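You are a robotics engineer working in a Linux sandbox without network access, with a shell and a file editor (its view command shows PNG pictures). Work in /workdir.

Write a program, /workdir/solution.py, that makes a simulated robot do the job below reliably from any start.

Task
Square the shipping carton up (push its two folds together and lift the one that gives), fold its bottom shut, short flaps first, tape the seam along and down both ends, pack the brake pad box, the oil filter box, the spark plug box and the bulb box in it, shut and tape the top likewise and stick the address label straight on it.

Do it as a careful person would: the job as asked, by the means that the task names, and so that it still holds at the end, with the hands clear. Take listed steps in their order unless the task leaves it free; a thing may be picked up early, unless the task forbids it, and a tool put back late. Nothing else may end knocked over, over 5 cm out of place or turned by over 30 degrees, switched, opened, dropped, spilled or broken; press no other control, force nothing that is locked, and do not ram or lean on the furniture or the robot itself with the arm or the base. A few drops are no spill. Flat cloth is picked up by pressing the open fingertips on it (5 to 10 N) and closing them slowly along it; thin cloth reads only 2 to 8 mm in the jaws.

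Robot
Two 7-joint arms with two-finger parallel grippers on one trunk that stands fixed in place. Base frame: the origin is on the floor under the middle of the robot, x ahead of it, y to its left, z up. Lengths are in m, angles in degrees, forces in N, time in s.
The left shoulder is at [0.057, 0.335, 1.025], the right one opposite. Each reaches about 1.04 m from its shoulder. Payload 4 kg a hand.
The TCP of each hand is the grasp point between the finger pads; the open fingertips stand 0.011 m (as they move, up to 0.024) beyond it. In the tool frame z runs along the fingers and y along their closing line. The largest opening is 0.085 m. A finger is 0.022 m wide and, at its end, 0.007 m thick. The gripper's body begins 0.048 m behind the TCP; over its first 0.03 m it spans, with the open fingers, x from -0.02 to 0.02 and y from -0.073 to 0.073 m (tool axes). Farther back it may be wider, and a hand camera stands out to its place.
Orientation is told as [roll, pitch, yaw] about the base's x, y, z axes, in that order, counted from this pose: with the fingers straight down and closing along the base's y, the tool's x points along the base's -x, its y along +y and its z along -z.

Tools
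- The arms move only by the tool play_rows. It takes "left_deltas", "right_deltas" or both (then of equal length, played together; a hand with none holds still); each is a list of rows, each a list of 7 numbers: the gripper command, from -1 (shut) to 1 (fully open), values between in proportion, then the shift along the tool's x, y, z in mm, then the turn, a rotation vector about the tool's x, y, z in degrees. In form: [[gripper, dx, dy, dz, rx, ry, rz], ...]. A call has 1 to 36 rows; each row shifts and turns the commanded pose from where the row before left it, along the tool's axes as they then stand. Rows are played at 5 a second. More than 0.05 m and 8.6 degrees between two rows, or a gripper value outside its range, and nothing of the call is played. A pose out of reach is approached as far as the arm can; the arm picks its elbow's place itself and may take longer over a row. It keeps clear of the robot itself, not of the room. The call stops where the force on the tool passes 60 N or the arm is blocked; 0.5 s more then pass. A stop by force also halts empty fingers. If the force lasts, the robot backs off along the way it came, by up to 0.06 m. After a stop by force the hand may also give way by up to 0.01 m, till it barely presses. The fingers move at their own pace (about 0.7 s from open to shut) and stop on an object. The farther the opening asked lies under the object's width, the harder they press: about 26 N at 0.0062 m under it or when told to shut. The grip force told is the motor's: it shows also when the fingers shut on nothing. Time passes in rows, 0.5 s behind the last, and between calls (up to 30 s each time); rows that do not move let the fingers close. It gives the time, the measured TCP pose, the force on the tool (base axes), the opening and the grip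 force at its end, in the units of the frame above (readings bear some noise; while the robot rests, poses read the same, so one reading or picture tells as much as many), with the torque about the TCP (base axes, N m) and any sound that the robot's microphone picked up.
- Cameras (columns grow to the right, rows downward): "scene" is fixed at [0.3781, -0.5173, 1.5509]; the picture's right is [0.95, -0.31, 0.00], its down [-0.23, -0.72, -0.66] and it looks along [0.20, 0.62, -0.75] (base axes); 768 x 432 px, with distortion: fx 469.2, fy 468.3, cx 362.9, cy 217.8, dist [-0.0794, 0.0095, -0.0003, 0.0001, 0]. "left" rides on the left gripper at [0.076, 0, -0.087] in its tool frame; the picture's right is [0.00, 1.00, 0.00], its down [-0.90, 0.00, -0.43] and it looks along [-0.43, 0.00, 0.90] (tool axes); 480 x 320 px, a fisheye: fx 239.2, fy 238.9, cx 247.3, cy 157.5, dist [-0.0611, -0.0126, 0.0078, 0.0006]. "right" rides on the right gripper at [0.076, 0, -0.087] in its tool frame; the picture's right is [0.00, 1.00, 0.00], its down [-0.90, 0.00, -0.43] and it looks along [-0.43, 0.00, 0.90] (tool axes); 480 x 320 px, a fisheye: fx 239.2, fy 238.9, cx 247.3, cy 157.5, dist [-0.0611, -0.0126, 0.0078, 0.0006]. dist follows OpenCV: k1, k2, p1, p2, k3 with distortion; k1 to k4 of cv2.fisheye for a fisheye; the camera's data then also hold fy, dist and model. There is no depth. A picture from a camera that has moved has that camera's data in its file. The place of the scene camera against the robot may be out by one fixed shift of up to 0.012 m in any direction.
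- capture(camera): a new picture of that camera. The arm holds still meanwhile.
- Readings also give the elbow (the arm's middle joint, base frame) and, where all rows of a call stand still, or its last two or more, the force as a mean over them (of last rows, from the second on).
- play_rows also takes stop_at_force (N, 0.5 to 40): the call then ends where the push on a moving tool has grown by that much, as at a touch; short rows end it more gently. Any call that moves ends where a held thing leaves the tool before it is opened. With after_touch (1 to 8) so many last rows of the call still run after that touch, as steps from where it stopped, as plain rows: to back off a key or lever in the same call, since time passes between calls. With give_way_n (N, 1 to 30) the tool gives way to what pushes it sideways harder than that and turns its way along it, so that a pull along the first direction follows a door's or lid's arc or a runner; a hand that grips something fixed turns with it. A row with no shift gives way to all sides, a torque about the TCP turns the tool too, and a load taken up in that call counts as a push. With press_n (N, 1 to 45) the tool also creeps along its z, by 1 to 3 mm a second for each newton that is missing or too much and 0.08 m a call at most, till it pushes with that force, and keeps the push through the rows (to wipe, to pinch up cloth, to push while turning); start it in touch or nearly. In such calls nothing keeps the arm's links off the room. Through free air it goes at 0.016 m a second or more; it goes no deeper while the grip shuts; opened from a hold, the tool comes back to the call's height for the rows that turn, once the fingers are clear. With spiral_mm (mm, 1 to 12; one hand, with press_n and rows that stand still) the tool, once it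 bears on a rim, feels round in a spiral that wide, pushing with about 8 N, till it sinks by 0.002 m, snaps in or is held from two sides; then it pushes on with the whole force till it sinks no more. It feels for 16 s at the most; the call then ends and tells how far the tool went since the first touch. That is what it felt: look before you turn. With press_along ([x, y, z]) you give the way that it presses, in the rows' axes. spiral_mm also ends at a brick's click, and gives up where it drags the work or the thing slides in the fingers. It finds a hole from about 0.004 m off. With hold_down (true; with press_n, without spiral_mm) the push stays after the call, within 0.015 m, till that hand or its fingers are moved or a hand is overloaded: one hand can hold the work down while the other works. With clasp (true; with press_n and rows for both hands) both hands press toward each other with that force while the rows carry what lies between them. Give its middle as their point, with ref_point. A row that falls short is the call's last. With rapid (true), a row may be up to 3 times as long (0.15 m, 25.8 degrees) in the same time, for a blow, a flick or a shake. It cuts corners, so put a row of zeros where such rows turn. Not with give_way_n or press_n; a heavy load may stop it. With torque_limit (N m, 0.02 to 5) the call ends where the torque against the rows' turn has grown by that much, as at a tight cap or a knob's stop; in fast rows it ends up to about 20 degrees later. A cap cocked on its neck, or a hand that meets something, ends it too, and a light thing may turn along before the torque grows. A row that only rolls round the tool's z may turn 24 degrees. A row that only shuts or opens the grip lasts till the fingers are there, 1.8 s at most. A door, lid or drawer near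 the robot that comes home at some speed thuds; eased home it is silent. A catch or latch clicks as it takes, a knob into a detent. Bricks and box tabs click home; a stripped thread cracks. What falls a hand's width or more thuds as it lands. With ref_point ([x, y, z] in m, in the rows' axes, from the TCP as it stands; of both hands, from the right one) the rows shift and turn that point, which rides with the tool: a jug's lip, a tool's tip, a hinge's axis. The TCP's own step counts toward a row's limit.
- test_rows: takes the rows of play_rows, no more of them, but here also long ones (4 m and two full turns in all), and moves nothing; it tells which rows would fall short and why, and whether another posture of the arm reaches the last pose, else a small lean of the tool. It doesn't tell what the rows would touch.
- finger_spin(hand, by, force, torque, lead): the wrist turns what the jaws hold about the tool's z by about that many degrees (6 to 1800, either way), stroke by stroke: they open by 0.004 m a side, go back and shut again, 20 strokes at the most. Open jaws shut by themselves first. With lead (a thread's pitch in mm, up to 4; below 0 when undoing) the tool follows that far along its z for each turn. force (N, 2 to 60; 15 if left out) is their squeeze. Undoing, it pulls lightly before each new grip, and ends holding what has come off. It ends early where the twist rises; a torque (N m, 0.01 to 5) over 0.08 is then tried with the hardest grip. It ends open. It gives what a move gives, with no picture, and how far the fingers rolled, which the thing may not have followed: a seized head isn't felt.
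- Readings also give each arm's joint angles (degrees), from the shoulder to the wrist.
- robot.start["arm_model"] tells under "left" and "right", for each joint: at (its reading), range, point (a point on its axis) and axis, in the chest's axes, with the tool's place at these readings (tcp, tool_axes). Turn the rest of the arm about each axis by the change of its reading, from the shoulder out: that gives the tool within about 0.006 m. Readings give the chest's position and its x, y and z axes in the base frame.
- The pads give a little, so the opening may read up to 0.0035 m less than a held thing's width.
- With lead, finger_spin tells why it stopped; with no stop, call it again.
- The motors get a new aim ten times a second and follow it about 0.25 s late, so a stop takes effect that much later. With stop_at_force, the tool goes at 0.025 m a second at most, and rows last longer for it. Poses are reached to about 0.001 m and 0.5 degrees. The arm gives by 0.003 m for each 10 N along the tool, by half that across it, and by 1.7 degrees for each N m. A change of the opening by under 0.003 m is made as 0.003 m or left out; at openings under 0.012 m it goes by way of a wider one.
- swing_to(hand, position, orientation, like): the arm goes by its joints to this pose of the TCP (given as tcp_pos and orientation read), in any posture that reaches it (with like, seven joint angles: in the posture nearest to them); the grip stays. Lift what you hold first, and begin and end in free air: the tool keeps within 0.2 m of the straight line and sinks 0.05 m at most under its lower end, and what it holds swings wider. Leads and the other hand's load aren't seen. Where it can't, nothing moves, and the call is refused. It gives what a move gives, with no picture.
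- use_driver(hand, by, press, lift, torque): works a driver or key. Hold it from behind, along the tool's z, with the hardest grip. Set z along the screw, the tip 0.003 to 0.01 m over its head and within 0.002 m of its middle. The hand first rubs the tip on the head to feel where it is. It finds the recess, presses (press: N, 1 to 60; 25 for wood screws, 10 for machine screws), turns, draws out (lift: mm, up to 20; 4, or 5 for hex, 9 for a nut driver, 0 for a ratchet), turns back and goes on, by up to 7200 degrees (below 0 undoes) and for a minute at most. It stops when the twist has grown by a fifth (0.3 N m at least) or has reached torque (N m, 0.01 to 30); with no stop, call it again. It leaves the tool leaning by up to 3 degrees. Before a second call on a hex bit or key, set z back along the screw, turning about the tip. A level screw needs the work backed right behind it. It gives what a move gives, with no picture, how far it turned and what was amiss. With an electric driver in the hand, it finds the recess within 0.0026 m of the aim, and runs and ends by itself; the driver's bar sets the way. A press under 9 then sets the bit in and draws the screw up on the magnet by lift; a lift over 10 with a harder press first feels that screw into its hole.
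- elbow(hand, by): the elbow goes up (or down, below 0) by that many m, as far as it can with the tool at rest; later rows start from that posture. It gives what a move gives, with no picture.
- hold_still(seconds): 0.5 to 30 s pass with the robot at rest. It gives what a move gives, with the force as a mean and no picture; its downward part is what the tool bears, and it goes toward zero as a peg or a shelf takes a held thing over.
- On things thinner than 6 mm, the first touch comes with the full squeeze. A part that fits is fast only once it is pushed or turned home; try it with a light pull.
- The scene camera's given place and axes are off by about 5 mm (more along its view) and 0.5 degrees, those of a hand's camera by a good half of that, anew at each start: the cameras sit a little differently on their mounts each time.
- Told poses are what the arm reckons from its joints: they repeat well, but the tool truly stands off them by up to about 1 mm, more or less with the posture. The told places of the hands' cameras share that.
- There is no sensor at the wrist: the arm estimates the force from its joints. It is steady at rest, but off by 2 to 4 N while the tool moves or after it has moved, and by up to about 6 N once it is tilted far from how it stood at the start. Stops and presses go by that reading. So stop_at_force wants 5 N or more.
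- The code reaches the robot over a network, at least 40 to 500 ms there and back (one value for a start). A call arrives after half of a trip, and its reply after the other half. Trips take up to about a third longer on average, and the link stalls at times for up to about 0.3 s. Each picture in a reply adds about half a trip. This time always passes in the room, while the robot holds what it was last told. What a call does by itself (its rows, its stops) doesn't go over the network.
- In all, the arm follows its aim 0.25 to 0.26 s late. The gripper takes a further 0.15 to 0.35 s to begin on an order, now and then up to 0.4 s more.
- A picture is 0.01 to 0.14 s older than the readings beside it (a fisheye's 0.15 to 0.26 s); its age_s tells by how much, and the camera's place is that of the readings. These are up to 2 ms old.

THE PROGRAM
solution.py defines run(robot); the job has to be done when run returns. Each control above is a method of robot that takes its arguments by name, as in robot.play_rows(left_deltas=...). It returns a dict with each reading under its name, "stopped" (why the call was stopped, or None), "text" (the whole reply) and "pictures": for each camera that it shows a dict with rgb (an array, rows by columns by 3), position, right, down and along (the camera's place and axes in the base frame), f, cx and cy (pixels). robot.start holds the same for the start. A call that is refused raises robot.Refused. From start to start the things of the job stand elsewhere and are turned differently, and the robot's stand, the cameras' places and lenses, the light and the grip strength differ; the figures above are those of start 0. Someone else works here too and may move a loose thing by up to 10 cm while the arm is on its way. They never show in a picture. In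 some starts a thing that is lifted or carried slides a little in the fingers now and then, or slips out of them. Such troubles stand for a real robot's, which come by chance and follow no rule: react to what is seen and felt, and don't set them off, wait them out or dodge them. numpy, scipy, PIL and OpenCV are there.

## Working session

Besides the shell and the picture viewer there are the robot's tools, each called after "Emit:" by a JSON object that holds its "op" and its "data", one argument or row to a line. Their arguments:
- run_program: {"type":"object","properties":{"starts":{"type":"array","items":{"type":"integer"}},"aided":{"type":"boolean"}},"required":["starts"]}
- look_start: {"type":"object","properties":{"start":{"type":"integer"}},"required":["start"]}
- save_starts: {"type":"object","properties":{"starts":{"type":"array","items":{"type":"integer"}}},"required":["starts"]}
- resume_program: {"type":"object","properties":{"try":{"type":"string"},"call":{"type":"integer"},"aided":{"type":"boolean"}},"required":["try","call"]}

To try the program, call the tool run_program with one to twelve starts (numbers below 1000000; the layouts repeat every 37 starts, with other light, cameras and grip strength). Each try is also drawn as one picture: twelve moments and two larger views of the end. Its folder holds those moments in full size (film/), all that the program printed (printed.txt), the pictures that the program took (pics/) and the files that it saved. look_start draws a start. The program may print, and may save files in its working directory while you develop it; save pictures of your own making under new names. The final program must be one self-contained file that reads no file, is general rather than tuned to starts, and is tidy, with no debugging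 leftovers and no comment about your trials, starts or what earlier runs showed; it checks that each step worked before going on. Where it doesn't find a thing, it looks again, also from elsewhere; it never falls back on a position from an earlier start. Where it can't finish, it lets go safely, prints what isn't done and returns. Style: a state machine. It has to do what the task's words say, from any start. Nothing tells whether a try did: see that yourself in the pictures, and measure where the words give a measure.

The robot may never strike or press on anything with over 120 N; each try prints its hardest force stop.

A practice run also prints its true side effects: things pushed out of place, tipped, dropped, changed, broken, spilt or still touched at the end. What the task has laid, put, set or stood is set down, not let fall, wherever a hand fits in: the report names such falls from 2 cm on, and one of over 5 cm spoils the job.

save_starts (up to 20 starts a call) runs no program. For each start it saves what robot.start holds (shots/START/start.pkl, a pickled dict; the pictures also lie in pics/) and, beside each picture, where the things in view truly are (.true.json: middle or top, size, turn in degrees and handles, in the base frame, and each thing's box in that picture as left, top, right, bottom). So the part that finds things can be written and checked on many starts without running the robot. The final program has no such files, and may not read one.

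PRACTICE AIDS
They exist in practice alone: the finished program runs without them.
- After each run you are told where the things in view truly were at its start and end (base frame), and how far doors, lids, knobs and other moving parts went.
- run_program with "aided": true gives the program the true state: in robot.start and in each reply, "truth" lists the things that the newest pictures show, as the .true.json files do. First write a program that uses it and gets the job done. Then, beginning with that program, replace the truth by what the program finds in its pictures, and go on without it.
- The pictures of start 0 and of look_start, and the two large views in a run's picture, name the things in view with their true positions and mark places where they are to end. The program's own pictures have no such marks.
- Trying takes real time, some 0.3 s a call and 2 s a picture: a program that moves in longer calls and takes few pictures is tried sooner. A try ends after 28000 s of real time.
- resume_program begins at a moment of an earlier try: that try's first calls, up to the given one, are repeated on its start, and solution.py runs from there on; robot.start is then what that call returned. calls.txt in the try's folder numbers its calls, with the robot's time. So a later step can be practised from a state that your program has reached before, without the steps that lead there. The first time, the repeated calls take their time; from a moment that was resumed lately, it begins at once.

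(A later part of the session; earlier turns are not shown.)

```bash
cd /workdir && cat src/job.py
```

```text
# ---------------------------------------------------------------- the job

class Job:
    """The states of the job. Each returns the next state, or raises Trouble and is then begun anew."""

    def __init__(self, robot):
        self.arms = Arms(robot)
        self.eyes = Eyes(robot, self.arms)
        self.edge = self.wall = self.lane = self.berth = None
        self.carton = self.gun = self.gun_home = self.grip = self.label = self.way = None
        self.boxes, self.shear, self.skewed, self.upright, self.on_face = {}, 0, 0, False, False

    # ------------------------------------------------------------ helpers

    @staticmethod
    def paths(frame, pose, values):
        """Both hands' paths through pose(side, value), given in the frame."""
        return {hand: [frame @ pose(side, value) for value in values] for hand, side in SIDE.items()}

    def come_down(self, height, **paths):
        """Brings the hands to the start of their paths from a safe height."""
        self.arms.reach(**{hand: [path[0].at_height(max(height, path[0].p[2])), *path] for hand, path in paths.items()})
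        self.arms.move(speed=0.12, wait=0.2, **{hand: path[0] for hand, path in paths.items()})

    def go_up(self, height, *hands):
        self.arms.move(**{hand: self.arms.aim[hand].at_height(max(height, self.arms.aim[hand].p[2]))
                          for hand in hands or SIDE})

    def blocks(self, but=None):
        """The things on the left of the table, as (pose, size)."""
        return [(self.label + -0.003 * Z, (*LABEL, 0.01)), (self.label.at_height(TABLE + FEEDER[2] / 2), FEEDER),
                (Pose([0, self.wall + 0.5, 0]), (4, 1, 4)), *(box for name, box in self.boxes.items() if name != but)]

    def find_boxes(self):
        self.boxes = {name: self.eyes.box(name, pose, self.label) for name, (pose, _) in self.boxes.items()}

    def choose_lane(self):
        """The carton is worked on midway between the tape gun and the things on the left."""
        self.lane = (rightmost(self.blocks()) + (self.gun @ gun_shape())[..., 1].max() + 0.017) / 2

    def best_way(self, ways, *blocks):
        """The best of the ways to handle any one box that the left arm reaches; None if there is none."""
        blocks = [*blocks, (self.carton, 2 * vec(HALF_WIDTH, HALF_LENGTH, OPEN_END))]
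        found = [way for name, box in self.boxes.items() for way in ways(name, *box, blocks + self.blocks(but=name))]
        for _, name, path, *more in sorted(found, key=lambda way: -way[0]):
            if any(strain < 5 for strain, _ in self.arms.kin['left'].best_postures(path, self.arms.joints('left'))):
                return name, path, *more
        return None

    def close_in(self, name, hand):
        """Brings the left hand down to a box, after a last look at it."""
        pose, size = self.boxes[name]
        self.arms.move(left=[hand.back(0.08), hand.back(0.05)], speed=0.12, wait=0.2)
        self.eyes.expect(name, box_patch(self.eyes.view('left'), name, pose), pose @ cuboid(size), 0.003)
        if self.arms.move(left=hand, touch=10):
            raise Trouble(f'something is in the way of the {name}')

    def right_hand_aside(self):
        self.arms.reach(right=viewing(-1, self.carton.at_height(0.79).p) + -0.12 * Y)

    def look(self):
        """Finds the standing carton; returns the angles of its upper flaps."""
        self.carton, flaps = self.eyes.carton(self.carton, fit_standing)
        return flaps

    def roll(self, start, end, camera, tilts, lift):
        """Clasps the end walls and rolls the carton about its length."""
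        begin = self.carton.at_height(0)
        goal = level(self.edge + 0.11, self.lane, 0)

        def pose(side, share, gap, rise):
            roll, (x, y, _) = start + share * (end - start), begin.p + share * (goal.p - begin.p)
            hand = clasping(side, roll + camera, np.interp(share, [0, 1], tilts), gap) + turn(Y, roll) @ (0.008 * Z)
            return level(x, y, middle_height(roll) + rise, (1 - share) * begin.yaw) @ hand

        def paths(*stations):
            return {hand: [pose(side, *station) for station in stations] for hand, side in SIDE.items()}

        carried = [(share, -0.006, lift) for share in np.linspace(0, 1, abs(end - start) // 6)]
        self.come_down(1.04, **paths((0, 0.02, 0), *carried))
        self.arms.move(**paths((0, -0.006, 0)), speed=0.03)
        self.arms.move(**paths(*carried), speed=0.1)
        self.arms.move(**paths((1, -0.006, 0), (1, 0.02, 0)), speed=0.04)
        self.carton = goal.at_height(middle_height(end))
        self.go_up(1.04)

    def place(self, depth, y, yaw):
        """Sees to it that the carton stands so far from the table's edge, lifting it by its end walls."""
        def paths(*stations):
            return {hand: [steering(carton, side, gap) for carton, gap in stations] for hand, side in SIDE.items()}

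        for _ in range(4):
            flaps = self.look()
            start, goal = self.carton, level(self.edge + depth, y, self.carton.p[2], yaw)
            if steps(start, goal, 0.012, 3) == 1:
                return flaps
            carried = [(carton + 0.006 * Z, -0.007) for carton in [start, *between(start, goal, 8)]]
            self.come_down(1.02, **paths((start, 0.022), *carried))
            self.arms.move(**paths((start, -0.007)), speed=0.03)
            self.arms.move(**paths(*carried, (goal, -0.007)), speed=0.07)
            self.arms.move(**paths((goal, 0.022)), speed=0.04)
            self.carton = goal
            self.go_up(1.04)
        raise Trouble('the carton does not go where it is put')

    def hold_lid(self, pose):
        self.arms.move(speed=0.07, left=[self.arms.aim['left'] + 0.036 * Z,
                                         *(self.carton @ pose(z) for z in (0.022, -0.014))])

    def taping_way(self, grip):
        return [self.carton @ gun_at(*station) @ grip for station in TAPE_WAY]

    def make_ready(self, way):
        """If the right arm is in no posture to lead the gun along the way, it takes one high over the table."""
        if self.arms.strain('right', way) > 8:
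            self.go_up(1.17, 'right')
            self.come_down(1.17, right=way)

    def lead_gun(self, stations, speed):
        self.arms.move(right=[self.carton @ gun_at(*station) @ self.grip for station in stations], speed=speed)

    def roller(self):
        """Where the held gun's roller is, in the carton's frame."""
        return (self.carton.inv() @ self.arms.pose('right') @ self.grip.inv()).p

    def lay_tape(self, stations, normal):
        """Runs the roller over one face. At each station it makes up for how the gun has moved in the fingers."""
        def hand(station, deeper):
            return self.carton @ (gun_on(*station, normal) + -deeper * normal) @ self.grip

        self.arms.move(right=hand(stations[0], 0), speed=0.035)
        for here, there in zip(stations, stations[1:]):
            seen, lifted = by_roller(self.grip, self.eyes.gun_grip()), []
            if np.linalg.norm(seen.p - self.grip.p) > 0.009:
                lifted.append(hand(here, -0.012))
                self.grip = seen
                lifted.append(hand(here, -0.012))
            play = np.clip(ROLLER - normal @ (self.roller() - gun_at(*here).p), -0.003, 0.016)
            self.arms.move(right=[*lifted, hand(here, play), hand(there, play)], speed=0.04)

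    def lift_gun(self, grip, way):
        """Picks the gun up, in a posture that is fit for the hand's further way."""
        hand = self.gun @ grip
        self.come_down(0.97, right=[(hand + 0.06 * Z).jaws(0.06), hand, *way])
        self.eyes.expect('tape gun', gun_patch(self.eyes.view('right'), self.gun), self.gun @ gun_shape(self.on_face))
        self.arms.move(right=hand.jaws(0.06), speed=0.06)
        self.arms.grasp('right', 'tape gun', 0, HANDLE)
        self.arms.move(right=hand + 0.04 * Z, speed=0.05)

    def turn_gun_over(self):
        """Lets a gun that has fallen on its face hang by its tail, and lays it down the other way over."""
        aloft = (self.gun @ by_tail(0, 0)).at_height(GUN_ALOFT)
        self.lift_gun(by_tail(0, 0) + -0.004 * Z, [aloft])
        self.arms.move(right=aloft, speed=0.15)
        gun = level(0.84, (self.gun_home @ (-0.1 * X))[1], GUN_HEIGHT)
        way = [gun @ by_tail(slope, 180) for slope in range(60, -1, -10)]
        self.come_down(GUN_ALOFT, right=way)
        self.arms.move(right=way, speed=0.06)
        self.let_go_of_gun()

    def set_gun_down(self):
        grip = self.eyes.gun_grip()
        way = low_way(self.arms.aim['right'], self.gun_home @ grip, grip)
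        self.make_ready(way)
        self.arms.move(right=way, speed=0.1)
        self.arms.move(right=self.gun_home @ grip, touch=15)
        self.let_go_of_gun()

    def let_go_of_gun(self):
        self.arms.release('right', 0.06)
        self.go_up(0.95, 'right')

    # ------------------------------------------------------------ states

    def survey(self):
        self.edge, self.carton, self.gun, self.label, self.boxes = self.eyes.survey()
        self.gun_home = self.gun
        self.wall = max(pose.p[1] for pose, _ in self.boxes.values()) + 0.115
        self.arms.kin['left'].elbow_limit = max(0.4, self.wall - 0.065)
        self.choose_lane()
        return self.lay_out

    def check_boxes(self):
        """Looks whether a box has been moved into the way."""
        self.right_hand_aside()
        self.find_boxes()
        self.choose_lane()
        return self.lay_out

    def lay_out(self):
        """Slides the flat carton to where both folds have room for a hand."""
        flat, (self.shear,) = self.eyes.carton(self.carton, fit_lying)
        self.carton = flat
        if self.shear > 83:
            self.carton = flat.at_height(middle_height(90))
            return self.stand
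        if self.shear > 15:
            return self.square
        blocks = self.blocks() + [(self.gun @ part, size) for part, size in GUN_PARTS]
        hands = [on_fold(side, 2, 0.02) for side in SIDE.values()]
        points = np.concatenate([borders(flat_shape()).reshape(-1, 3), *(hand @ hand_points(hand.w) for hand in hands)])
        ideal = vec(self.edge + 0.125, self.lane + 0.015, TABLE)

        def merit(place):
            room = min(clearance(place @ points, blocks), 0.015)
            return room + 3 * min(room - 0.004, 0) - np.linalg.norm(place.p - ideal) / 12 - abs(place.yaw) / 2000

        goal = max((level(*ideal + vec(x, y, 0), yaw) for x in (-0.04, -0.02, 0, 0.02)
                    for y in np.linspace(-0.04, 0.04, 17) for yaw in (-10, 0, 10)), key=merit)
        if merit(flat) > merit(goal) - 0.005 or steps(flat, goal, 0.004, 2) == 1:
            return self.square
        self.come_down(0.9, **self.paths(flat, on_flat, [0.04]))
        self.eyes.expect('carton', self.eyes.view('left').patch('brown', flat.p, 0.2), flat @ flat_shape())
        self.arms.move(**self.paths(flat, on_flat, [0]), speed=0.05)
        self.arms.move(speed=0.06, spin=15, **{hand: [place @ on_flat(side, 0) for place in between(flat, goal, 3)]
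                                               for hand, side in SIDE.items()})
        self.carton = goal
        self.go_up(0.85)
        return self.lay_out

    def square(self):
        """Pushes the folds together, lifts the right one and breaks the creases, so that the carton stays square."""
        arms, start = self.arms, self.shear if self.shear > 15 else 2
        flat = self.carton @ Pose(-np.mean(fold_places(start), 0) * Y)
        self.come_down(0.9, **{hand: [flat @ on_fold(side, start, 0.02) + 0.055 * Z, flat @ on_fold(side, 94)]
                               for hand, side in SIDE.items()})
        self.eyes.expect('carton', self.eyes.view('left').patch('brown', flat.p, 0.2), self.carton @ lying_shape(start))
        if arms.move(**self.paths(flat, lambda side, gap: on_fold(side, start, gap) + 0.004 * Z, [0.02]), touch=15):
            raise Trouble('something lies beside the folds')
        arms.move(**self.paths(flat, lambda side, gap: on_fold(side, start, gap), [0.02, 0]), speed=0.06)
        arms.move(**self.paths(flat, on_fold, np.linspace(start + 3, 94, 29)))
        arms.move(right=[flat @ on_roof(96, 0.011, w) for w in np.linspace(0.03, 0.06, 7)], speed=0.04)
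        arms.move(left=[arms.aim['left'] + vec(0, 0.02, 0.02), arms.aim['left'] + vec(0, 0.10, 0.24)])
        arms.move(right=[flat @ on_roof(shear, np.interp(shear, [100, 130], [0.011, 0.004]))
                         for shear in np.linspace(96, 131, 12)])
        arms.pause(10)
        arms.move(right=[flat @ on_roof(shear, 0.004) for shear in np.linspace(131, 90, 12)])
        arms.move(right=[flat @ on_roof(85, -0.008), flat @ on_roof(80, -0.05)], speed=0.04)
        self.carton = flat @ Pose(-0.015 * Y)
        return self.check_boxes

    def stand(self):
        """Stands the carton bottom up."""
        self.carton, roll = self.eyes.carton(self.carton, partial(fit_rolled, False))
        if roll == 180:
            return self.fold
        self.roll(90, 180, -70, (22, 3), 0.008)
        return self.stand

    def fold(self):
        """Folds the short flaps in, keeps them down with one hand and folds the long flaps over them."""
        near, _, far, _ = self.look()
        if min(near, far) > 35:
            return self.take_gun
        arms, carton = self.arms, self.carton
        above = carton.p[2] + OPEN_END + 0.05
        if max(near, far) < 25:
            self.come_down(above, **{hand: [carton @ on_short_flap(side, 0, -0.025), carton @ on_short_flap(side, 100)]
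                                     for hand, side in SIDE.items()})
            arms.move(**self.paths(carton, on_short_flap, np.linspace(0, 100, 13)))
            arms.move(left=[carton @ on_both_short_flaps(w) for w in np.linspace(0.002, OPEN, 14)])
        for hand, dip in (('right', 0.017), ('left', 0.011)):
            self.go_up(above, hand)
            path = [carton @ on_long_flap(SIDE[hand], angle) for angle in np.linspace(0, 90, 12)]
            self.come_down(above, **{hand: [carton @ on_long_flap(SIDE[hand], 0, -0.02), *path]})
            arms.move(**{hand: [*path, carton @ on_long_flap(SIDE[hand], 90, dip)]})
        arms.pause(6)
        arms.move(**self.paths(carton, on_long_flap, np.linspace(80, 30, 6)))
        self.go_up(above)
        return self.fold

    def take_gun(self):
        """Moves and turns the carton so that both arms reach all of its seam, and picks up the tape gun."""
        y = np.clip(-0.06, self.lane - 0.035, max(self.lane, rightmost(self.blocks()) - 0.21))
        self.place(max(0.115, 0.61 - self.edge), y, np.interp(y, [-0.14, -0.06, 0], [41, 49, 52]))
        self.gun, self.on_face = self.eyes.gun(self.gun)
        way = low_way(self.gun @ GUN_GRIP, self.taping_way(GUN_GRIP)[0], GUN_GRIP)
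        self.lift_gun(GUN_GRIP, way + self.taping_way(GUN_GRIP) + way[::-1])
        self.arms.move(right=way, speed=0.1)
        self.grip = self.eyes.gun_grip()
        if steps(self.grip, GUN_GRIP, 0.012, 15) > 1:
            raise Trouble('the tape gun has shifted in the fingers')
        self.make_ready(self.taping_way(self.grip))
        return self.tape

    def tape(self):
        """Holds the long flaps shut and runs the gun up one end, along the seam and down the other end."""
        arms, carton = self.arms, self.carton
        press = [carton @ astride_seam(z, w) for z, w in
                 ((0.09, OPEN), (0.014, OPEN), (0.008, 0.065), (0.002, 0.045), (-0.014, 0.045))]
        arms.reach(left=[*press, carton @ beside_seam(0), carton @ behind_gun(0)])
        arms.move(left=press, speed=0.05)
        self.lead_gun(TAPE_APPROACH, 0.12)
        self.lay_tape(FIRST_END, -Y)
        self.lead_gun(FIRST_CORNER, 0.035)
        self.lay_tape(SEAM_START, Z)
        self.hold_lid(beside_seam)
        self.lay_tape(SEAM_REST, Z)
        self.hold_lid(behind_gun)
        self.lead_gun(LAST_CORNER, 0.035)
        self.lay_tape(LAST_END, Y)
        return self.leave_seam

    def leave_seam(self):
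        """Takes both hands off the carton, from wherever the gun has got to. Pulling it away cuts the tape."""
        arms, carton, (_, y, z) = self.arms, self.carton, self.roller()
        if y > 0.09 and z < LID - 0.02:
            self.lead_gun(TAPE_CUT[:1], 0.06)
            way_back = TAPE_CUT + TAPE_RETURN
        else:
            arms.move(right=arms.aim['right'] + carton.R @ vec(0, np.sign(y) * 0.02, max(0, LID + 0.068 - z)), speed=0.06)
            way_back = [station for station in TAPE_RETURN if station[0] < y] + TAPE_RETURN[-1:]
        if arms.aim['left'].p[2] < carton.p[2] + LID + 0.1:
            arms.move(left=[arms.aim['left'] + 0.036 * Z, carton @ beside_seam(0.06),
                            carton @ beside_seam(0.15) + 0.2 * Y])
        self.lead_gun(way_back, 0.12)
        return self.put_gun_back

    def put_gun_back(self):
        """Sees to it that the tape gun lies as it was found, also if it has slipped out of the fingers."""
        if 'right' in self.arms.holding:
            self.set_gun_down()
        under_hand = self.gun_home + (self.arms.aim['right'].p - self.gun_home @ GUN_GRIP.p)
        self.gun, self.on_face = self.eyes.gun(under_hand.at_height(GUN_HEIGHT))
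        if self.on_face:
            self.turn_gun_over()
        elif steps(self.gun, self.gun_home, 0.03, 10) > 1:
            self.lift_gun(GUN_GRIP, low_way(self.gun @ GUN_GRIP, self.gun_home @ GUN_GRIP, GUN_GRIP))
        else:
            return self.check_tape
        return self.put_gun_back

    def check_tape(self):
        if min(self.look()) < 70:
            return self.fold
        self.place(0.12, self.lane, 0)
        taped = self.eyes.taped(self.carton)
        self.go_up(self.carton.p[2] + 0.22)
        if not taped:
            return self.take_gun
        return self.take_label if self.upright else self.turn_over

    def turn_over(self):
        """Rolls the carton onto its taped bottom."""
        self.carton, roll = self.eyes.carton(self.carton, partial(fit_rolled, True))
        if roll == 0:
            self.upright = True
            return self.take_box
        self.roll(roll, 0, 15, (np.interp(roll, [0, 180], [24, -25]), 24), 0.025)
        return self.turn_over

    def take_box(self):
        """Picks up the box that is easiest to take, with the carton well within the left arm's reach."""
        arms = self.arms
        self.look()
        if self.berth is None or self.carton.p[0] > max(0.6, self.edge + 0.092):
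            self.berth = self.berth or rightmost(self.boxes.values()) - HALF_LENGTH - 0.055
            self.place(0.08, self.berth, 0)
        self.right_hand_aside()
        self.find_boxes()
        if not (best := self.best_way(box_grips)):
            return self.free_box
        name, (_, _, grip), held = best
        width = self.boxes[name][1][1]
        over, place = (self.carton @ hand for hand in packing(name, width, held))
        aloft = Pose([min(grip.p[0], over.p[0] + 0.04), grip.back(0.08).p[1], over.p[2]], grip.R, grip.w)
        self.way = [*between(aloft.jaws(None), over, 2), place]
        arms.reach(left=[aloft, grip.back(0.08), grip, aloft, *self.way])
        self.close_in(name, grip)
        arms.grasp('left', name, held.w, width)
        arms.move(left=[arms.aim['left'].back(0.08), aloft.jaws(None)], speed=0.12)
        return self.pack_box

    def free_box(self):
        """Draws a box into the open, when the fingers have room at none."""
        brink = Pose([self.edge - 0.5, 0, TABLE]), (1, 4, 0.024)
        if not (best := self.best_way(box_drags, brink)):
            raise Trouble('no box is within reach')
        name, path = best
        start, end = path[-2:]
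        self.arms.reach(left=path)
        self.close_in(name, start + 0.004 * Z)
        self.arms.move(left=[start, start, end, end, end.back(0.02)], speed=0.03)
        self.go_up(0.98, 'left')
        return self.take_box

    def pack_box(self):
        """Sets the box down in the carton."""
        arms, name = self.arms, self.arms.holding.get('left')
        if not name:
            return self.check_packed
        halfway, over, place = self.way
        arms.move(left=[halfway, over], speed=0.15)
        arms.move(left=[place + 0.055 * Z, place], touch=8)
        if arms.aim['left'].p[2] > place.p[2] + 0.045:
            raise Trouble(f'the {name} does not go in')
        arms.release('left', place.w + 0.011)
        arms.move(left=arms.aim['left'] + 0.055 * Z, speed=0.05)
        arms.move(left=over, speed=0.15)
        return self.check_packed

    def check_packed(self):
        for name in self.eyes.contents(self.carton):
            self.boxes.pop(name, None)
        return self.take_box if self.boxes else self.fold

    def take_label(self):
        """Pinches the end that stands out from the feeder and peels the label off."""
        arms = self.arms
        self.look()
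        self.label = self.eyes.label(self.label)
        end = self.label @ Pose([-LABEL[0] / 2, 0, 0.005])
        self.skewed = np.clip(self.label.yaw, -8, 15) - self.label.yaw  # keeps the wrist off wall and carton
        grip, lifted = end @ pinching(20, self.skewed, 0.03), end @ pinching(12, self.skewed, 0) + 0.17 * Z
        over, laid = (self.carton @ laying_label(angle, self.skewed) for angle in (70, 4))
        self.come_down(0.95, left=[end @ pinching(20, self.skewed, 0.03, -0.02), grip, lifted, over, laid, laid + 0.06 * Y])
        arms.move(left=grip, speed=0.05)
        arms.grasp('left', 'label', 0, 0)
        arms.move(left=lifted, speed=0.08)
        return self.stick_label

    def stick_label(self):
        """Lays the label along the far half of the lid, free end first, and pins it there to let go of it."""
        arms, carton, skewed = self.arms, self.carton, self.skewed
        if 'left' not in arms.holding:
            return self.take_label
        arms.reach(right=[carton @ dabbing(-0.15, 0.12), carton @ dabbing(0.07, 0)])
        for _ in range(3):
            arms.move(left=carton @ laying_label(45, skewed) + 0.06 * Z, speed=0.15, wait=1)
            aside = free_end(self.eyes.view('right'), carton)
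            if aside is None:
                arms.release('left', 0.012)
                raise Trouble('the label is not in the fingers')
            if abs(aside) < 0.002:
                break
            skewed -= np.degrees(aside / 0.145)
        arms.move(left=[carton @ laying_label(angle, skewed) for angle in (45, 35, 25, 15, 4)], speed=0.05)
        arms.move(right=[carton @ dabbing(-0.03, 0.02), carton @ dabbing(-0.03, -0.01)], speed=0.1)
        arms.move(left=carton @ laying_label(6, skewed))
        arms.release('left', 0.012)
        return self.press_label

    def press_label(self):
        """Draws the left hand from under the label's end and dabs the label down all along."""
        arms = self.arms
        if arms.aim['left'].p[2] < self.carton.p[2] + LID + 0.1:
            arms.move(left=arms.aim['left'] + 0.05 * Y, speed=0.03)
            arms.move(left=arms.aim['left'] + vec(0, 0.03, 0.15))
        arms.move(right=[self.carton @ dabbing(y, z) for y in (-0.03, 0, 0.03, 0.05, 0.072, -0.05, -0.072)
                         for z in (0.02, -0.008, -0.008, 0.02)], speed=0.08)
        self.go_up(1.0)
        return self.check_label

    def check_label(self):
        self.right_hand_aside()
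        place = self.carton @ level(HALF_WIDTH / 2, 0, LID, 90)
        if abs(wrap(self.eyes.label(place).yaw - place.yaw, 180)) > 5:
            print('Not done: the label sticks askew.')
        return None

    # ------------------------------------------------------------ when something went wrong

    def recover(self, state):
        """Takes the hands out of the work and names the state to begin again with."""
        if state in (self.tape, self.leave_seam) and 'right' in self.arms.holding:
            return self.leave_seam
        for hand in SIDE:
            with suppress(Trouble):
                away = self.arms.aim[hand].back(0 if hand in self.arms.holding else 0.03)
                height = 0 if self.arms.holding.get(hand) == 'tape gun' else 1.05
                self.arms.move(speed=0.1, **{hand: [away, away.at_height(max(height, away.p[2]))]})
        if state in (self.take_gun, self.tape, self.leave_seam):
            return self.put_gun_back
        return self.check_boxes if state == self.square else state

    def give_up(self, state):
        """Puts down what the hands hold, where they took it."""
        for hand in list(self.arms.holding):
            with suppress(Trouble):
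                source = self.arms.taken_at[hand]
                self.come_down(1.05, **{hand: [source + 0.05 * Z, source]})
                self.arms.move(touch=10, **{hand: source})
                self.arms.release(hand, min(OPEN, self.arms.pose(hand).w + 0.015))
                self.go_up(1.05, hand)
        print(f'Not done: the job from the step "{state.__name__.replace("_", " ")}" on.')

    def work(self, state):
        visits = Counter()
        while state:
            step = state.__name__, self.upright, len(self.boxes)
            visits[step] += 1
            if visits[step] > MAX_VISITS:
                return self.give_up(state)
            try:
                state = state()
            except Trouble as trouble:
                print(f'{state.__name__}: {trouble}')
                state = self.recover(state)


def run(robot):
    job = Job(robot)
    job.work(job.survey)
```

```bash
cd /workdir && cat src/dbg.py mk.py x_drop.py ed.py dev.py geo.py; cat rep.py fin.py
```

```text
# ================= development only
import json, inspect, os
np.set_printoptions(precision=3, suppress=True, linewidth=200)
def P4(p): return [round(float(v), 4) for v in (*p.p, p.yaw)]
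class Spy:
    def __init__(s, r): s.r = r; s.start = r.start; s.Refused = r.Refused; s.T = {}; s.n = RESUME['call'] if RESUME else 0; s.last = r.start; s.log = open('log.jsonl', 'w'); s.note('start', {}, r.start)
    def tag(s):
        f = inspect.currentframe(); t = []
        while f:
            if isinstance(f.f_locals.get('self'), (Job, Eyes)) and f.f_code.co_name not in ('both', 'come_down', 'go_up', 'find', 'views', 'view', '<listcomp>'): t.append('%s:%d' % (f.f_code.co_name, f.f_lineno))
            f = f.f_back
        return '/'.join(t[::-1])
    def note(s, name, kw, r):
        if 'truth' in r: s.T = {t['name'].replace('shipping carton ', ''): t for t in r['truth']}
        d = {k: v for k, v in r.items() if k not in ('pictures', 'text', 'arm_model')}
        d['tail'] = [l for l in r.get('text', '').split('\n') if not re.match(r'(left|right)(_| joints allow)|clock|chest', l)]
        d.update(n=s.n, name=name, tag=s.tag(), kw=kw)
        s.log.write(json.dumps(d, default=lambda a: np.asarray(a).tolist()) + '\n'); s.log.flush()
        if name != 'capture': s.last = r
        if r.get('stopped') or 'out of reach' in r.get('text', ''): print('  !', s.n, d['tag'], ' | '.join(d['tail'])[-150:].replace('; the commanded pose is now the measured one', ''), file=OUT)
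    def __getattr__(s, name):
        def call(**kw):
            s.n += 1
            try: r = getattr(s.r, name)(**kw)
            except s.Refused as e: s.n -= 1; s.note('refused', kw, s.last); raise
            s.note(name, kw, r); return r
        return call
    def carton(s):
        T = s.T; out = ' '.join('%s=%g' % (''.join(w[0] for w in n.replace('back', 'K').split()), t['now']) for n, t in sorted(T.items()) if abs(t.get('now', 0)) > 0.5 and n not in ('back wall', 'right wall'))
        if 'left wall' in T and 'right wall' in T:
            a, b = vec(*T['left wall']['centre']), vec(*T['right wall']['centre']); out = '%s %.1f ' % (np.round((a + b) / 2, 4).tolist(), np.degrees(np.arctan2(b[0] - a[0], a[1] - b[1]))) + out
        return out
OUT = open('out.txt', 'w', buffering=1)
_find = Eyes.find
def find(self, what, near, stations, fit, *a, **k):
    def fit2(views, near):
        r = fit(views, near); t = next((t for n, t in self.robot.T.items() if what in n and 'feeder' not in n), None)
        print('   see', self.robot.n, what, P4(r[0]), *[np.round(np.asarray(x, float), 2) for x in r[1:]], '| true', self.robot.carton() if what == 'carton' else t and (t['centre'], t['yaw'], t['tilt'], t.get('handles', '')), file=OUT)
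        return r
    return _find(self, what, near, stations, fit2, *a, **k)
Eyes.find = find
def debug(self):
    self.robot.capture(camera='scene'); print('   dbg', self.robot.n, self.robot.carton(), file=OUT)
Eyes.debug = debug
def dump(o):
    if isinstance(o, Pose): return {'Pose': [o.p.tolist(), o.R.tolist(), o.w]}
    if isinstance(o, set): return {'set': list(o)}
    return {'arr': o.tolist()} if isinstance(o, np.ndarray) else o.item()
def undump(d): return Pose(*d['Pose']) if 'Pose' in d else np.array(d['arr']) if 'arr' in d else set(d['set']) if 'set' in d else d
def note_state(job, name):
    r = job.arms.robot
    st = dict(call=r.n, state=name, job={k: v for k, v in vars(job).items() if k not in ('arms', 'eyes')}, eyes=dict(grey=job.eyes.grey, mount=job.eyes.mount),
              arms=dict(aim=job.arms.aim, holding=job.arms.holding), room=job.arms.kin['left'].elbow_limit, model=MODEL)
    open('states.jsonl', 'a').write(json.dumps(st, default=dump) + '\n')
    print('#', name, 'call', r.n, 't', r.last['clock'], file=OUT)
_astray = Patch.astray
def astray(self, faces, play):
    r = _astray(self, faces, play); print('   astray', SPY.n, round(r, 3), file=OUT); return r
Patch.astray = astray
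_fgg = fit_gun_grip
def fit_gun_grip(view, hand):
    g, m = _fgg(view, hand); t = SPY.T.get('red tape gun'); out = ''
    if t:
        I = (hand @ g.inv()).inv(); c, h = I @ t['centre'], I @ t['handles'][0]; out = 'roller err x %.0f z %.0f' % (1000 * (c[0] + 0.1395), 1000 * (c[2] + 1.49 * (c[2] - h[2])))
    print('   grip', SPY.n, (1000 * (g.p - GUN_GRIP.p)).round(1), 'droop %.1f' % -np.degrees(rotvec(g.R @ GUN_GRIP.R.T))[1], round(m, 2), out, 'F', SPY.last['right_grasp_force'], file=OUT)
    return g, m
def logged(name):
    f = getattr(Job, name)
    def state(self):
        note_state(self, name)
        if name == STOP and SPY.n > (RESUME or {}).get('call', 0): return None
        try: return f(self)
        except Trouble as e:
            import traceback; print('TROUBLE', SPY.n, e, [(f.name, f.lineno) for f in traceback.extract_tb(e.__traceback__)][1:4], file=OUT); raise
    state.__name__ = name; setattr(Job, name, state)
for _n in list(vars(Job))[list(vars(Job)).index('survey'):list(vars(Job)).index('recover')]:
    if len(inspect.signature(getattr(Job, _n)).parameters) == 1: logged(_n)
def run(robot):
    global MODEL, SPY
    MODEL = RESUME['model'] if RESUME else {k: robot.start[k] for k in ('arm_model', 'chest position', 'chest axes')}
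    spy = SPY = Spy(robot); spy.start = spy.last = {**robot.start, **MODEL}
    job = Job(spy); state = job.survey
    if RESUME:
        if any(np.linalg.norm(job.arms.pose(h).p - RESUME['arms']['aim'][h].p) > 0.006 for h in SIDE): return print('REPLAY DIVERGED')
        for o, k in ((job, 'job'), (job.eyes, 'eyes'), (job.arms, 'arms')): vars(o).update(RESUME[k])
        job.arms.kin['left'].elbow_limit = RESUME['room']; state = getattr(job, RESUME['state'])
    job.work(state); note_state(job, 'end')
# mk.py [stop=STATE] [from=RUN:CALL] : builds the development solution.py
import sys,json,glob
a=dict(x.split('=') for x in sys.argv[1:])
s=''.join(open('src/%s.py'%f).read() for f in 'base kin arms paths grips cam shapes fits eyes job dbg'.split())
r='None'
if 'from' in a:
    run,call=a['from'].split(':'); L=[l for l in open(glob.glob('runs/%s/**/states.jsonl'%run,recursive=True)[0]) if json.loads(l)['call']==int(call)]
    r='json.loads(%r, object_hook=undump)'%L[-1]
s+='STOP = %r\nRESUME = %s\n'%(a.get('stop'),r)
if 'extra' in a: s+=open(a['extra']).read()
open('solution.py','w').write(s); compile(s,'solution.py','exec')
MAX_VISITS=30
_mv=Arms.move; DROPS=[]
def move(self,*a,**k):
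    p=k.get('right')
    if self.holding.get('right')=='tape gun' and isinstance(p,list) and len(p)==9 and 'take_gun' in SPY.tag() and len(DROPS)<3:
        rng=np.random.default_rng(int(1e4*abs(self.joints('right')).sum())); i=int(rng.integers(3,10)); DROPS.append(i)
        _mv(self,speed=0.1,right=p[:i]+[p[i-1].jaws(0.03)],wait=0.8); self.robot.capture(camera='scene'); self.holding.pop('right')
        raise Trouble('test drop at %d'%i)
    return _mv(self,*a,**k)
Arms.move=move
def edit(f,*pairs):
    s=open('/workdir/src/%s.py'%f).read()
    for a,b in pairs:
        if isinstance(a,tuple):
            i=s.index(a[0]); j=s.index(a[1],i); s=s[:i]+b+s[j:]
        else:
            assert s.count(a)==1,(f,a,s.count(a)); s=s.replace(a,b)
    open('/workdir/src/%s.py'%f,'w').write(s)
for _f in ('base','kin','cam','shapes'): exec(open('/workdir/src/%s.py'%_f).read())
import pickle, json, glob, sys, time
from PIL import Image
np.set_printoptions(precision=4,suppress=True,linewidth=170)
def pic(f):
    d=json.load(open(f.replace('.png','.json'))); d['rgb']=np.array(Image.open(f).convert('RGB')); return d
def load(f,grey=None): return View(pic(f),grey)
def tile(ims,cols,f='/workdir/v/a.png'):
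    h=max(i.shape[0] for i in ims); w=max(i.shape[1] for i in ims); rows=(len(ims)+cols-1)//cols
    W=np.zeros((rows*h,cols*w,3),np.uint8)
    for k,i in enumerate(ims):
        if i.ndim==2: i=np.dstack([i]*3)
        W[h*(k//cols):h*(k//cols)+i.shape[0],w*(k%cols):w*(k%cols)+i.shape[1]]=i
    Image.fromarray(W).save(f)
def truths(n):
    T={}
    for f in glob.glob('/workdir/shots/%d/pics/*.true.json'%n):
        for t in json.load(open(f))['things']: T[t['name']]=t
    return T
def overlay(patch,pts):
    im=np.clip(patch.view.rgb,0,255).astype(np.uint8); im[patch.mask&~grow(patch.mask,-1)]=(255,0,255)
    px=patch.view.project(pts)
    for p in px[patch.on_outline(px)]: cv2.circle(im,tuple(np.round(p).astype(int).tolist()),1,(0,255,255),-1)
    return im
def flat_true(T):
    t=T['shipping carton back wall']; yaw=np.degrees(np.arctan2(-t['axis'][1],-t['axis'][0]))
    if 0:
        d=vec(*T['shipping carton left wall']['centre'])-t['pivot']; yaw=np.degrees(np.arctan2(-d[0],d[1]))
    return level(*t['centre'][:2],TABLE,yaw)@Pose([0.0007,0.075,0])
for _f in ('paths','grips','fits'): exec(open('/workdir/src/%s.py'%_f).read())
def undump(d): return Pose(*d['Pose']) if 'Pose' in d else np.array(d['arr']) if 'arr' in d else d
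import functools
@functools.lru_cache(4)
def states(run): return [json.loads(l,object_hook=undump) for l in open('/workdir/runs/%s/states.jsonl'%run)]
import functools
@functools.lru_cache(4)
def log(run): return [json.loads(l) for l in open('/workdir/runs/%s/log.jsonl'%run)]
def shot(run,call):
    """the View of the capture with this call number"""
    caps=[d for d in log(run) if d['name']=='capture']; F=sorted(glob.glob('/workdir/runs/%s/pics/*.png'%run))[-len(caps):]
    i=[d['n'] for d in caps].index(call); cam=caps[i]['kw']['camera']; assert cam in F[i]
    if cam=='scene': return pic(F[i])['rgb']
    e=states(run)[-1]['eyes']; last=[d for d in log(run) if d['n']<call and 'left_tcp_pos' in d][-1]; v=View(pic(F[i]),e['grey'][cam],e['mount'][cam],last[cam+'_gripper_width']); v.hand=hand_pose(last,cam); v.truth={t['name']:t for t in caps[i].get('truth',[])}; return v
def rgb(run,call):
    v=shot(run,call); return v if isinstance(v,np.ndarray) else v.rgb.clip(0,255).astype(np.uint8)
def hand_pose(d,h): return Pose(d[h+'_tcp_pos'],Rot.from_euler('xyz',d[h+'_orientation'],degrees=True).as_matrix()@FINGERS_DOWN)
from scipy.spatial import cKDTree
def boxpts(lo,hi,h=0.004):
    lo,hi=np.minimum(lo,hi),np.maximum(lo,hi)
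    g=[np.linspace(a,b,max(2,int(np.ceil((b-a)/h))+1)) for a,b in zip(lo,hi)]
    P=np.stack(np.meshgrid(*g,indexing='ij'),-1).reshape(-1,3)
    return P[((np.isclose(P,lo))|(np.isclose(P,hi))).any(1)]
def cylpts(c,r,z0,z1,h=0.004):
    a=np.linspace(0,2*np.pi,int(2*np.pi*r/h)+2); out=[]
    for z in np.linspace(z0,z1,int(abs(z1-z0)/h)+2): out.append(np.c_[c[0]+r*np.cos(a),c[1]+r*np.sin(a),a*0+z])
    for z in (z0,z1):
        for q in np.arange(0,r,h): out.append(np.c_[c[0]+q*np.cos(a),c[1]+q*np.sin(a),a*0+z])
    return np.vstack(out)
_H={}
def handpts(w):
    w=round(w,3)
    if w in _H: return _H[w]
    t=tip_reach(w); d=0.8*(1-w/0.085)
    prof=[(w/2,t-0.04),(w/2,t),(w/2+0.007,t),(w/2+0.009,t-0.03),(w/2+0.028,t-0.045),(w/2+0.031,t-0.051),(0.0356+0.0315*np.cos(d)+0.00376*np.sin(d),-0.0835+0.0315*np.sin(d)-0.00376*np.cos(d)),(0.0375,-0.09)]
    P=[]
    for (y0,z0),(y1,z1) in zip(prof,prof[1:]):
        for f in np.linspace(0,1,12):
            for x in np.linspace(-1,1,6):
                z=z0+(z1-z0)*f
                for s in (1,-1): P.append([x*(0.011 if z>t-0.04 else 0.014),s*(y0+(y1-y0)*f),z])
    for f in np.linspace(0,1,15):
        for x in np.linspace(-0.02,0.02,9):
            for s in (1,-1): P.append([x,s*(0.008+(w/2+0.002-0.008)*f),-0.0775+(t-0.0445+0.0775)*f])
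    P=np.vstack([P,boxpts([-0.025,-0.0375,-0.063],[0.025,0.0375,-0.09]),cylpts((0,0),0.0375,-0.085,-0.15),cylpts((0,0),0.04,-0.15,-0.31,0.006),
      boxpts([0.063,-0.015,-0.083],[0.097,0.015,-0.114]),boxpts([-0.031,-0.015,-0.082],[-0.053,0.015,-0.12]),boxpts([0.037,-0.046,-0.14],[0.07,0.046,-0.165])])
    _H[w]=P; return P
GUNPTS=np.vstack([cylpts((0,0),0.012,-0.029,0.027),cylpts((-0.103,0.0605),0.052,-0.029,0.028),boxpts([-0.294,0.0225,-0.015],[-0.162,0.0445,0.015]),boxpts([-0.165,0.01,-0.029],[-0.01,0.03,-0.026]),boxpts([-0.165,0.02,-0.029],[-0.1,0.08,-0.026]),boxpts([-0.02,0.015,-0.029],[-0.011,0.026,0.025])])
def hp(P): return P@handpts(P.w or 0)
def gap(A,B): return round(float(cKDTree(B).query(A)[0].min())*1000,1)
def armpts(k,q):
    t,P,A=k.fk(q); J=[P[1],P[3],P[5],t.back(0.15).p]
    return np.vstack([np.linspace(a,b,20) for a,b in zip(J,J[1:])])
# rep.py RUNPREFIX : a short report of each try
from dev import *
for f in sorted(glob.glob('runs/%s*'%sys.argv[1])):
    run=f.split('/')[-1]; S=states(run); L=log(run)
    seq=[s['state'] for s in S]; c=Counter(seq)
    print(run,'t',[d['clock'] for d in L if 'clock' in d][-1],'last',seq[-2],{k:v for k,v in c.items() if v!={'lay_out':3,'stand':2,'fold':4,'take_gun':2,'tape':2,'leave_seam':2,'put_gun_back':2,'check_tape':2,'turn_over':2,'take_box':4,'pack_box':4,'check_packed':4}.get(k,1)})
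    for l in open(f+'/out.txt'):
        if l.startswith('TROUBLE') or l.startswith('  !') and 'left the tool' not in l: print('   ',l.strip()[:170])
    for d in L:
        h=str(d.get('heard') or '')
        if 'thud' in h: print('    thud',d['n'],d['tag'][-30:])
# fin.py RUNPREFIX : boxes and label at the end, in the carton's frame
from dev import *
for f in sorted(glob.glob('runs/%s*'%sys.argv[1])):
    run=f.split('/')[-1]; last={}; C=None
    for d in log(run):
        T={t['name']:t for t in d.get('truth',[]) if 'centre' in t}
        if 'shipping carton left wall' in T and 'shipping carton right wall' in T:
            a,b=(vec(*T['shipping carton %s wall'%s]['centre']) for s in SIDE); C=level(*(a+b)/2,np.degrees(np.arctan2(b[0]-a[0],a[1]-b[1])))
        for n,t in T.items():
            if C and (n in BOXES and 'check_packed' in d['tag'] or n=='address label'): last[n]='%s %s %d°/%d'%(n[:3],(1000*(C.inv()@t['centre'])).round().astype(int),wrap(t['yaw']-C.yaw,90),t['tilt'])
    print(run[4:],*last.values())
```

```bash
cd /workdir && for r in 1 9 13 17 32 36; do echo == $r; grep -E "TROUBLE|tape gun" runs/069_start$r/out.txt | cut -c1-200 | head -14; done; ls runs/069_start1/pics | head -40
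```

```text
== 1
   see 83 tape gun [0.8246, -0.529, 0.769, -17.9844] 0.0 0.89 | true ([0.707, -0.437, 0.769], -18.0, 0, [[0.613, -0.424, 0.769]])
TROUBLE 92 test drop at 9 [('take_gun', 1446), ('move', 1767)]
   see 96 tape gun [0.6618, -0.2666, 0.769, 151.8548] 1.0 0.67 | true ([0.778, -0.344, 0.767], 152.0, 175, [[0.852, -0.404, 0.761]])
   see 98 tape gun [0.6635, -0.2632, 0.769, 151.2691] 1.0 0.84 | true ([0.778, -0.346, 0.768], 152.0, 174, [[0.852, -0.406, 0.761]])
TROUBLE 98 the work is out of the right arm's reach [('put_gun_back', 1493), ('turn_gun_over', 1320), ('lift_gun', 1311)]
   see 102 tape gun [0.6627, -0.268, 0.769, 151.4642] 1.0 0.64 | true ([0.777, -0.348, 0.768], 151.0, 174, [[0.851, -0.408, 0.761]])
   see 104 tape gun [0.6649, -0.2646, 0.769, 150.7102] 1.0 0.81 | true ([0.779, -0.348, 0.767], 151.0, 176, [[0.852, -0.408, 0.761]])
TROUBLE 104 the work is out of the right arm's reach [('put_gun_back', 1493), ('turn_gun_over', 1320), ('lift_gun', 1311)]
   see 108 tape gun [0.6644, -0.2678, 0.769, 150.9272] 1.0 0.65 | true ([0.777, -0.351, 0.767], 151.0, 175, [[0.85, -0.411, 0.761]])
   see 110 tape gun [0.6644, -0.2677, 0.769, 150.4438] 1.0 0.81 | true ([0.778, -0.351, 0.767], 151.0, 176, [[0.851, -0.411, 0.761]])
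TROUBLE 110 the work is out of the right arm's reach [('put_gun_back', 1493), ('turn_gun_over', 1320), ('lift_gun', 1311)]
   see 114 tape gun [0.6647, -0.2699, 0.769, 150.3666] 1.0 0.7 | true ([0.778, -0.353, 0.767], 151.0, 176, [[0.85, -0.414, 0.761]])
   see 116 tape gun [0.6647, -0.2696, 0.769, 149.9394] 1.0 0.82 | true ([0.776, -0.355, 0.767], 150.0, 175, [[0.849, -0.416, 0.761]])
TROUBLE 116 the work is out of the right arm's reach [('put_gun_back', 1493), ('turn_gun_over', 1320), ('lift_gun', 1311)]
== 9
   see 105 tape gun [0.7794, -0.4633, 0.769, -21.2662] 0.0 0.89 | true ([0.667, -0.365, 0.769], -22.0, 0, [[0.574, -0.347, 0.769]])
TROUBLE 114 test drop at 7 [('take_gun', 1446), ('move', 1767)]
   see 119 tape gun [0.7063, -0.1864, 0.769, -109.0326] 0.0 0.09 | true ([0.79, -0.166, 0.789], -110.0, 90, [[0.823, -0.078, 0.772]])
   see 121 tape gun [0.6948, -0.1489, 0.769, -131.5666] 0.0 0.11 | true ([0.79, -0.166, 0.789], -110.0, 90, [[0.823, -0.078, 0.772]])
   see 123 tape gun [0.6823, -0.1368, 0.769, -138.0456] 0.0 0.12 | true ([0.79, -0.166, 0.789], -110.0, 90, [[0.823, -0.078, 0.772]])
   see 125 tape gun [0.6893, -0.1431, 0.769, -133.8939] 0.0 0.11 | true ([0.79, -0.166, 0.789], -110.0, 90, [[0.823, -0.078, 0.772]])
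TROUBLE 125 the tape gun is not to be seen [('put_gun_back', 1491), ('gun', 1130), ('find', 1710)]
   see 129 tape gun [0.8347, -0.3673, 0.769, -20.0516] 0.0 0.0 | true ([0.79, -0.166, 0.789], -110.0, 90, [[0.823, -0.078, 0.772]])
   see 131 tape gun [0.7131, -0.0931, 0.769, 92.0086] 1.0 0.01 | true None
   see 133 tape gun [0.8347, -0.3673, 0.769, -20.0516] 0.0 0.0 | true ([0.79, -0.166, 0.789], -110.0, 90, [[0.823, -0.078, 0.772]])
   see 135 tape gun [0.8347, -0.3673, 0.769, -20.0516] 0.0 0.0 | true ([0.79, -0.166, 0.789], -110.0, 90, [[0.823, -0.078, 0.772]])
TROUBLE 135 the tape gun is not to be seen [('put_gun_back', 1491), ('gun', 1130), ('find', 1710)]
   see 139 tape gun [0.7147, -0.0917, 0.769, 90.6552] 1.0 0.01 | true ([0.79, -0.166, 0.789], -110.0, 90, [[0.823, -0.078, 0.772]])
   see 141 tape gun [0.9554, 0.0024, 0.769, 53.4091] 1.0 0.02 | true None
== 13
   see 95 tape gun [0.8863, -0.4761, 0.769, 6.0178] 0.0 0.91 | true ([0.741, -0.439, 0.769], 5.0, 0, [[0.649, -0.465, 0.769]])
TROUBLE 104 test drop at 6 [('take_gun', 1446), ('move', 1767)]
   see 108 tape gun [0.9215, -0.3361, 0.769, 6.2694] 0.0 0.0 | true ([0.819, -0.142, 0.789], -99.0, 90, [[0.834, -0.05, 0.772]])
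   see 110 tape gun [0.9215, -0.3361, 0.769, 6.2694] 0.0 0.0 | true ([0.819, -0.142, 0.789], -99.0, 90, [[0.834, -0.05, 0.772]])
   see 112 tape gun [0.9215, -0.3361, 0.769, 6.2694] 0.0 0.0 | true ([0.819, -0.142, 0.789], -99.0, 90, [[0.834, -0.05, 0.772]])
   see 114 tape gun [0.9215, -0.3361, 0.769, 6.2694] 0.0 0.0 | true ([0.819, -0.142, 0.789], -99.0, 90, [[0.834, -0.05, 0.772]])
TROUBLE 114 the tape gun is not to be seen [('put_gun_back', 1491), ('gun', 1130), ('find', 1710)]
   see 118 tape gun [0.7292, -0.0887, 0.769, 102.2761] 1.0 0.01 | true ([0.819, -0.142, 0.789], -99.0, 90, [[0.834, -0.05, 0.772]])
   see 120 tape gun [1.0791, -0.106, 0.769, 22.4837] 1.0 0.03 | true ([0.819, -0.142, 0.789], -99.0, 90, [[0.834, -0.05, 0.772]])
   see 122 tape gun [0.8692, -0.3305, 0.769, 6.2694] 0.0 0.0 | true ([0.819, -0.142, 0.789], -99.0, 90, [[0.834, -0.05, 0.772]])
   see 124 tape gun [0.7311, -0.0891, 0.769, 101.524] 1.0 0.01 | true ([0.819, -0.142, 0.789], -99.0, 90, [[0.834, -0.05, 0.772]])
TROUBLE 124 the tape gun is not to be seen [('put_gun_back', 1491), ('gun', 1130), ('find', 1710)]
   see 128 tape gun [1.0082, 0.0162, 0.769, 50.8766] 1.0 0.03 | true ([0.819, -0.142, 0.789], -99.0, 90, [[0.834, -0.05, 0.772]])
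   see 130 tape gun [1.086, -0.1775, 0.769, 7.8056] 0.0 0.11 | true None
== 17
   see 92 tape gun [0.8584, -0.275, 0.769, 13.0719] 0.0 0.9 | true ([0.711, -0.257, 0.769], 13.0, 0, [[0.623, -0.294, 0.769]])
TROUBLE 101 test drop at 4 [('take_gun', 1446), ('move', 1767)]
   see 106 tape gun [0.6807, -0.3658, 0.769, -25.8192] 0.0 0.88 | true ([0.575, -0.26, 0.769], -25.0, 0, [[0.483, -0.235, 0.769]])
   see 108 tape gun [0.6798, -0.3651, 0.769, -25.1316] 0.0 0.91 | true ([0.575, -0.26, 0.769], -25.0, 0, [[0.483, -0.235, 0.769]])
   see 122 tape gun [0.8597, -0.2724, 0.769, 13.6097] 0.0 0.9 | true ([0.712, -0.256, 0.769], 13.0, 0, [[0.625, -0.294, 0.769]])
   see 133 tape gun [0.8595, -0.2732, 0.769, 13.3214] 0.0 0.91 | true ([0.712, -0.256, 0.769], 13.0, 0, [[0.625, -0.294, 0.769]])
TROUBLE 142 test drop at 3 [('take_gun', 1446), ('move', 1767)]
   see 146 tape gun [0.8071, -0.3516, 0.769, -32.3816] 0.0 0.92 | true ([0.716, -0.234, 0.769], -32.0, 0, [[0.628, -0.198, 0.769]])
   see 148 tape gun [0.8078, -0.3514, 0.769, -32.1371] 0.0 0.91 | true ([0.716, -0.234, 0.769], -32.0, 0, [[0.628, -0.198, 0.769]])
   see 161 tape gun [0.8604, -0.2724, 0.769, 13.6823] 0.0 0.92 | true ([0.712, -0.256, 0.769], 13.0, 0, [[0.625, -0.294, 0.769]])
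   see 172 tape gun [0.8605, -0.2726, 0.769, 13.6394] 0.0 0.9 | true ([0.712, -0.256, 0.769], 13.0, 0, [[0.625, -0.294, 0.769]])
TROUBLE 180 test drop at 8 [('take_gun', 1446), ('move', 1767)]
   see 185 tape gun [1.0237, -0.2616, 0.769, -4.8411] 1.0 0.19 | true ([0.801, -0.241, 0.769], 173.0, 180, [[0.891, -0.27, 0.769]])
   see 187 tape gun [1.0294, -0.2624, 0.769, -5.0165] 1.0 0.21 | true ([0.801, -0.241, 0.769], 173.0, 180, [[0.891, -0.27, 0.769]])
== 32
   see 92 tape gun [0.8764, -0.422, 0.769, 9.1625] 0.0 0.89 | true ([0.73, -0.393, 0.769], 9.0, 0, [[0.641, -0.425, 0.769]])
TROUBLE 101 test drop at 4 [('take_gun', 1446), ('move', 1767)]
   see 106 tape gun [0.6871, -0.196, 0.769, 33.2998] 0.0 0.0 | true ([0.626, -0.256, 0.785], -6.0, 90, [[0.536, -0.246, 0.756]])
   see 108 tape gun [0.4839, -0.353, 0.769, -84.0743] 0.0 0.5 | true ([0.626, -0.256, 0.785], -6.0, 90, [[0.536, -0.246, 0.756]])
   see 111 tape gun [0.4455, -0.138, 0.769, 150.9345] 0.0 0.12 | true ([0.626, -0.256, 0.785], -6.0, 90, [[0.536, -0.246, 0.756]])
   see 113 tape gun [0.4034, -0.2432, 0.769, 179.8762] 1.0 0.12 | true ([0.626, -0.256, 0.785], -6.0, 90, [[0.536, -0.246, 0.756]])
TROUBLE 113 the tape gun is not to be seen [('put_gun_back', 1491), ('gun', 1130), ('find', 1710)]
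   see 117 tape gun [0.693, -0.2271, 0.769, 12.2292] 1.0 0.09 | true ([0.626, -0.256, 0.785], -6.0, 90, [[0.536, -0.246, 0.756]])
   see 119 tape gun [0.4506, -0.127, 0.769, 146.3154] 0.0 0.1 | true ([0.626, -0.256, 0.785], -6.0, 90, [[0.536, -0.246, 0.756]])
   see 121 tape gun [0.4553, -0.1369, 0.769, 149.5395] 0.0 0.1 | true ([0.626, -0.256, 0.785], -6.0, 90, [[0.536, -0.246, 0.756]])
   see 123 tape gun [0.6968, -0.2239, 0.769, 13.5307] 1.0 0.09 | true ([0.626, -0.256, 0.785], -6.0, 90, [[0.536, -0.246, 0.756]])
TROUBLE 123 the tape gun is not to be seen [('put_gun_back', 1491), ('gun', 1130), ('find', 1710)]
   see 127 tape gun [0.7701, -0.2914, 0.769, -3.5147] 1.0 0.14 | true ([0.626, -0.256, 0.785], -6.0, 90, [[0.536, -0.246, 0.756]])
   see 129 tape gun [0.7681, -0.296, 0.769, -4.2638] 1.0 0.32 | true ([0.626, -0.256, 0.785], -6.0, 90, [[0.536, -0.246, 0.756]])
== 36
   see 91 tape gun [0.8216, -0.3471, 0.769, 24.0666] 0.0 0.91 | true ([0.673, -0.356, 0.769], 24.0, 0, [[0.595, -0.41, 0.769]])
TROUBLE 100 test drop at 8 [('take_gun', 1446), ('move', 1767)]
   see 105 tape gun [0.6829, -0.0857, 0.769, 154.0965] 0.0 0.91 | true ([0.788, -0.19, 0.769], 153.0, 0, [[0.879, -0.217, 0.769]])
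   see 107 tape gun [0.6869, -0.0835, 0.769, 153.1944] 0.0 0.9 | true ([0.788, -0.19, 0.769], 153.0, 0, [[0.879, -0.217, 0.769]])
TROUBLE 107 the work is out of the right arm's reach [('put_gun_back', 1495), ('lift_gun', 1311), ('come_down', 1189)]
   see 111 tape gun [0.6861, -0.0836, 0.769, 153.4015] 0.0 0.83 | true ([0.788, -0.19, 0.769], 153.0, 0, [[0.879, -0.217, 0.769]])
   see 113 tape gun [0.6867, -0.0837, 0.769, 153.1839] 0.0 0.9 | true ([0.788, -0.19, 0.769], 153.0, 0, [[0.879, -0.217, 0.769]])
TROUBLE 113 the work is out of the right arm's reach [('put_gun_back', 1495), ('lift_gun', 1311), ('come_down', 1189)]
   see 117 tape gun [0.686, -0.0834, 0.769, 153.3691] 0.0 0.86 | true ([0.788, -0.19, 0.769], 153.0, 0, [[0.879, -0.217, 0.769]])
   see 119 tape gun [0.6864, -0.0837, 0.769, 153.1936] 0.0 0.92 | true ([0.788, -0.19, 0.769], 153.0, 0, [[0.879, -0.217, 0.769]])
TROUBLE 119 the work is out of the right arm's reach [('put_gun_back', 1495), ('lift_gun', 1311), ('come_down', 1189)]
   see 123 tape gun [0.6855, -0.0838, 0.769, 153.5109] 0.0 0.88 | true ([0.788, -0.19, 0.769], 153.0, 0, [[0.879, -0.217, 0.769]])
   see 125 tape gun [0.6864, -0.0837, 0.769, 153.1629] 0.0 0.9 | true ([0.788, -0.19, 0.769], 153.0, 0, [[0.879, -0.217, 0.769]])
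TROUBLE 125 the work is out of the right arm's reach [('put_gun_back', 1495), ('lift_gun', 1311), ('come_down', 1189)]
000_left.json
000_left.png
000_right.json
000_right.png
000_scene.json
000_scene.png
006_left.json
006_left.png
007_right.json
007_right.png
010_left.json
010_left.png
011_right.json
011_right.png
014_left.json
014_left.png
015_right.json
015_right.png
019_left.json
019_left.png
037_left.json
037_left.png
039_left.json
039_left.png
042_left.json
042_left.png
044_left.json
044_left.png
047_left.json
047_left.png
048_right.json
048_right.png
050_left.json
050_left.png
051_right.json
051_right.png
063_left.json
063_left.png
064_right.json
064_right.png
```

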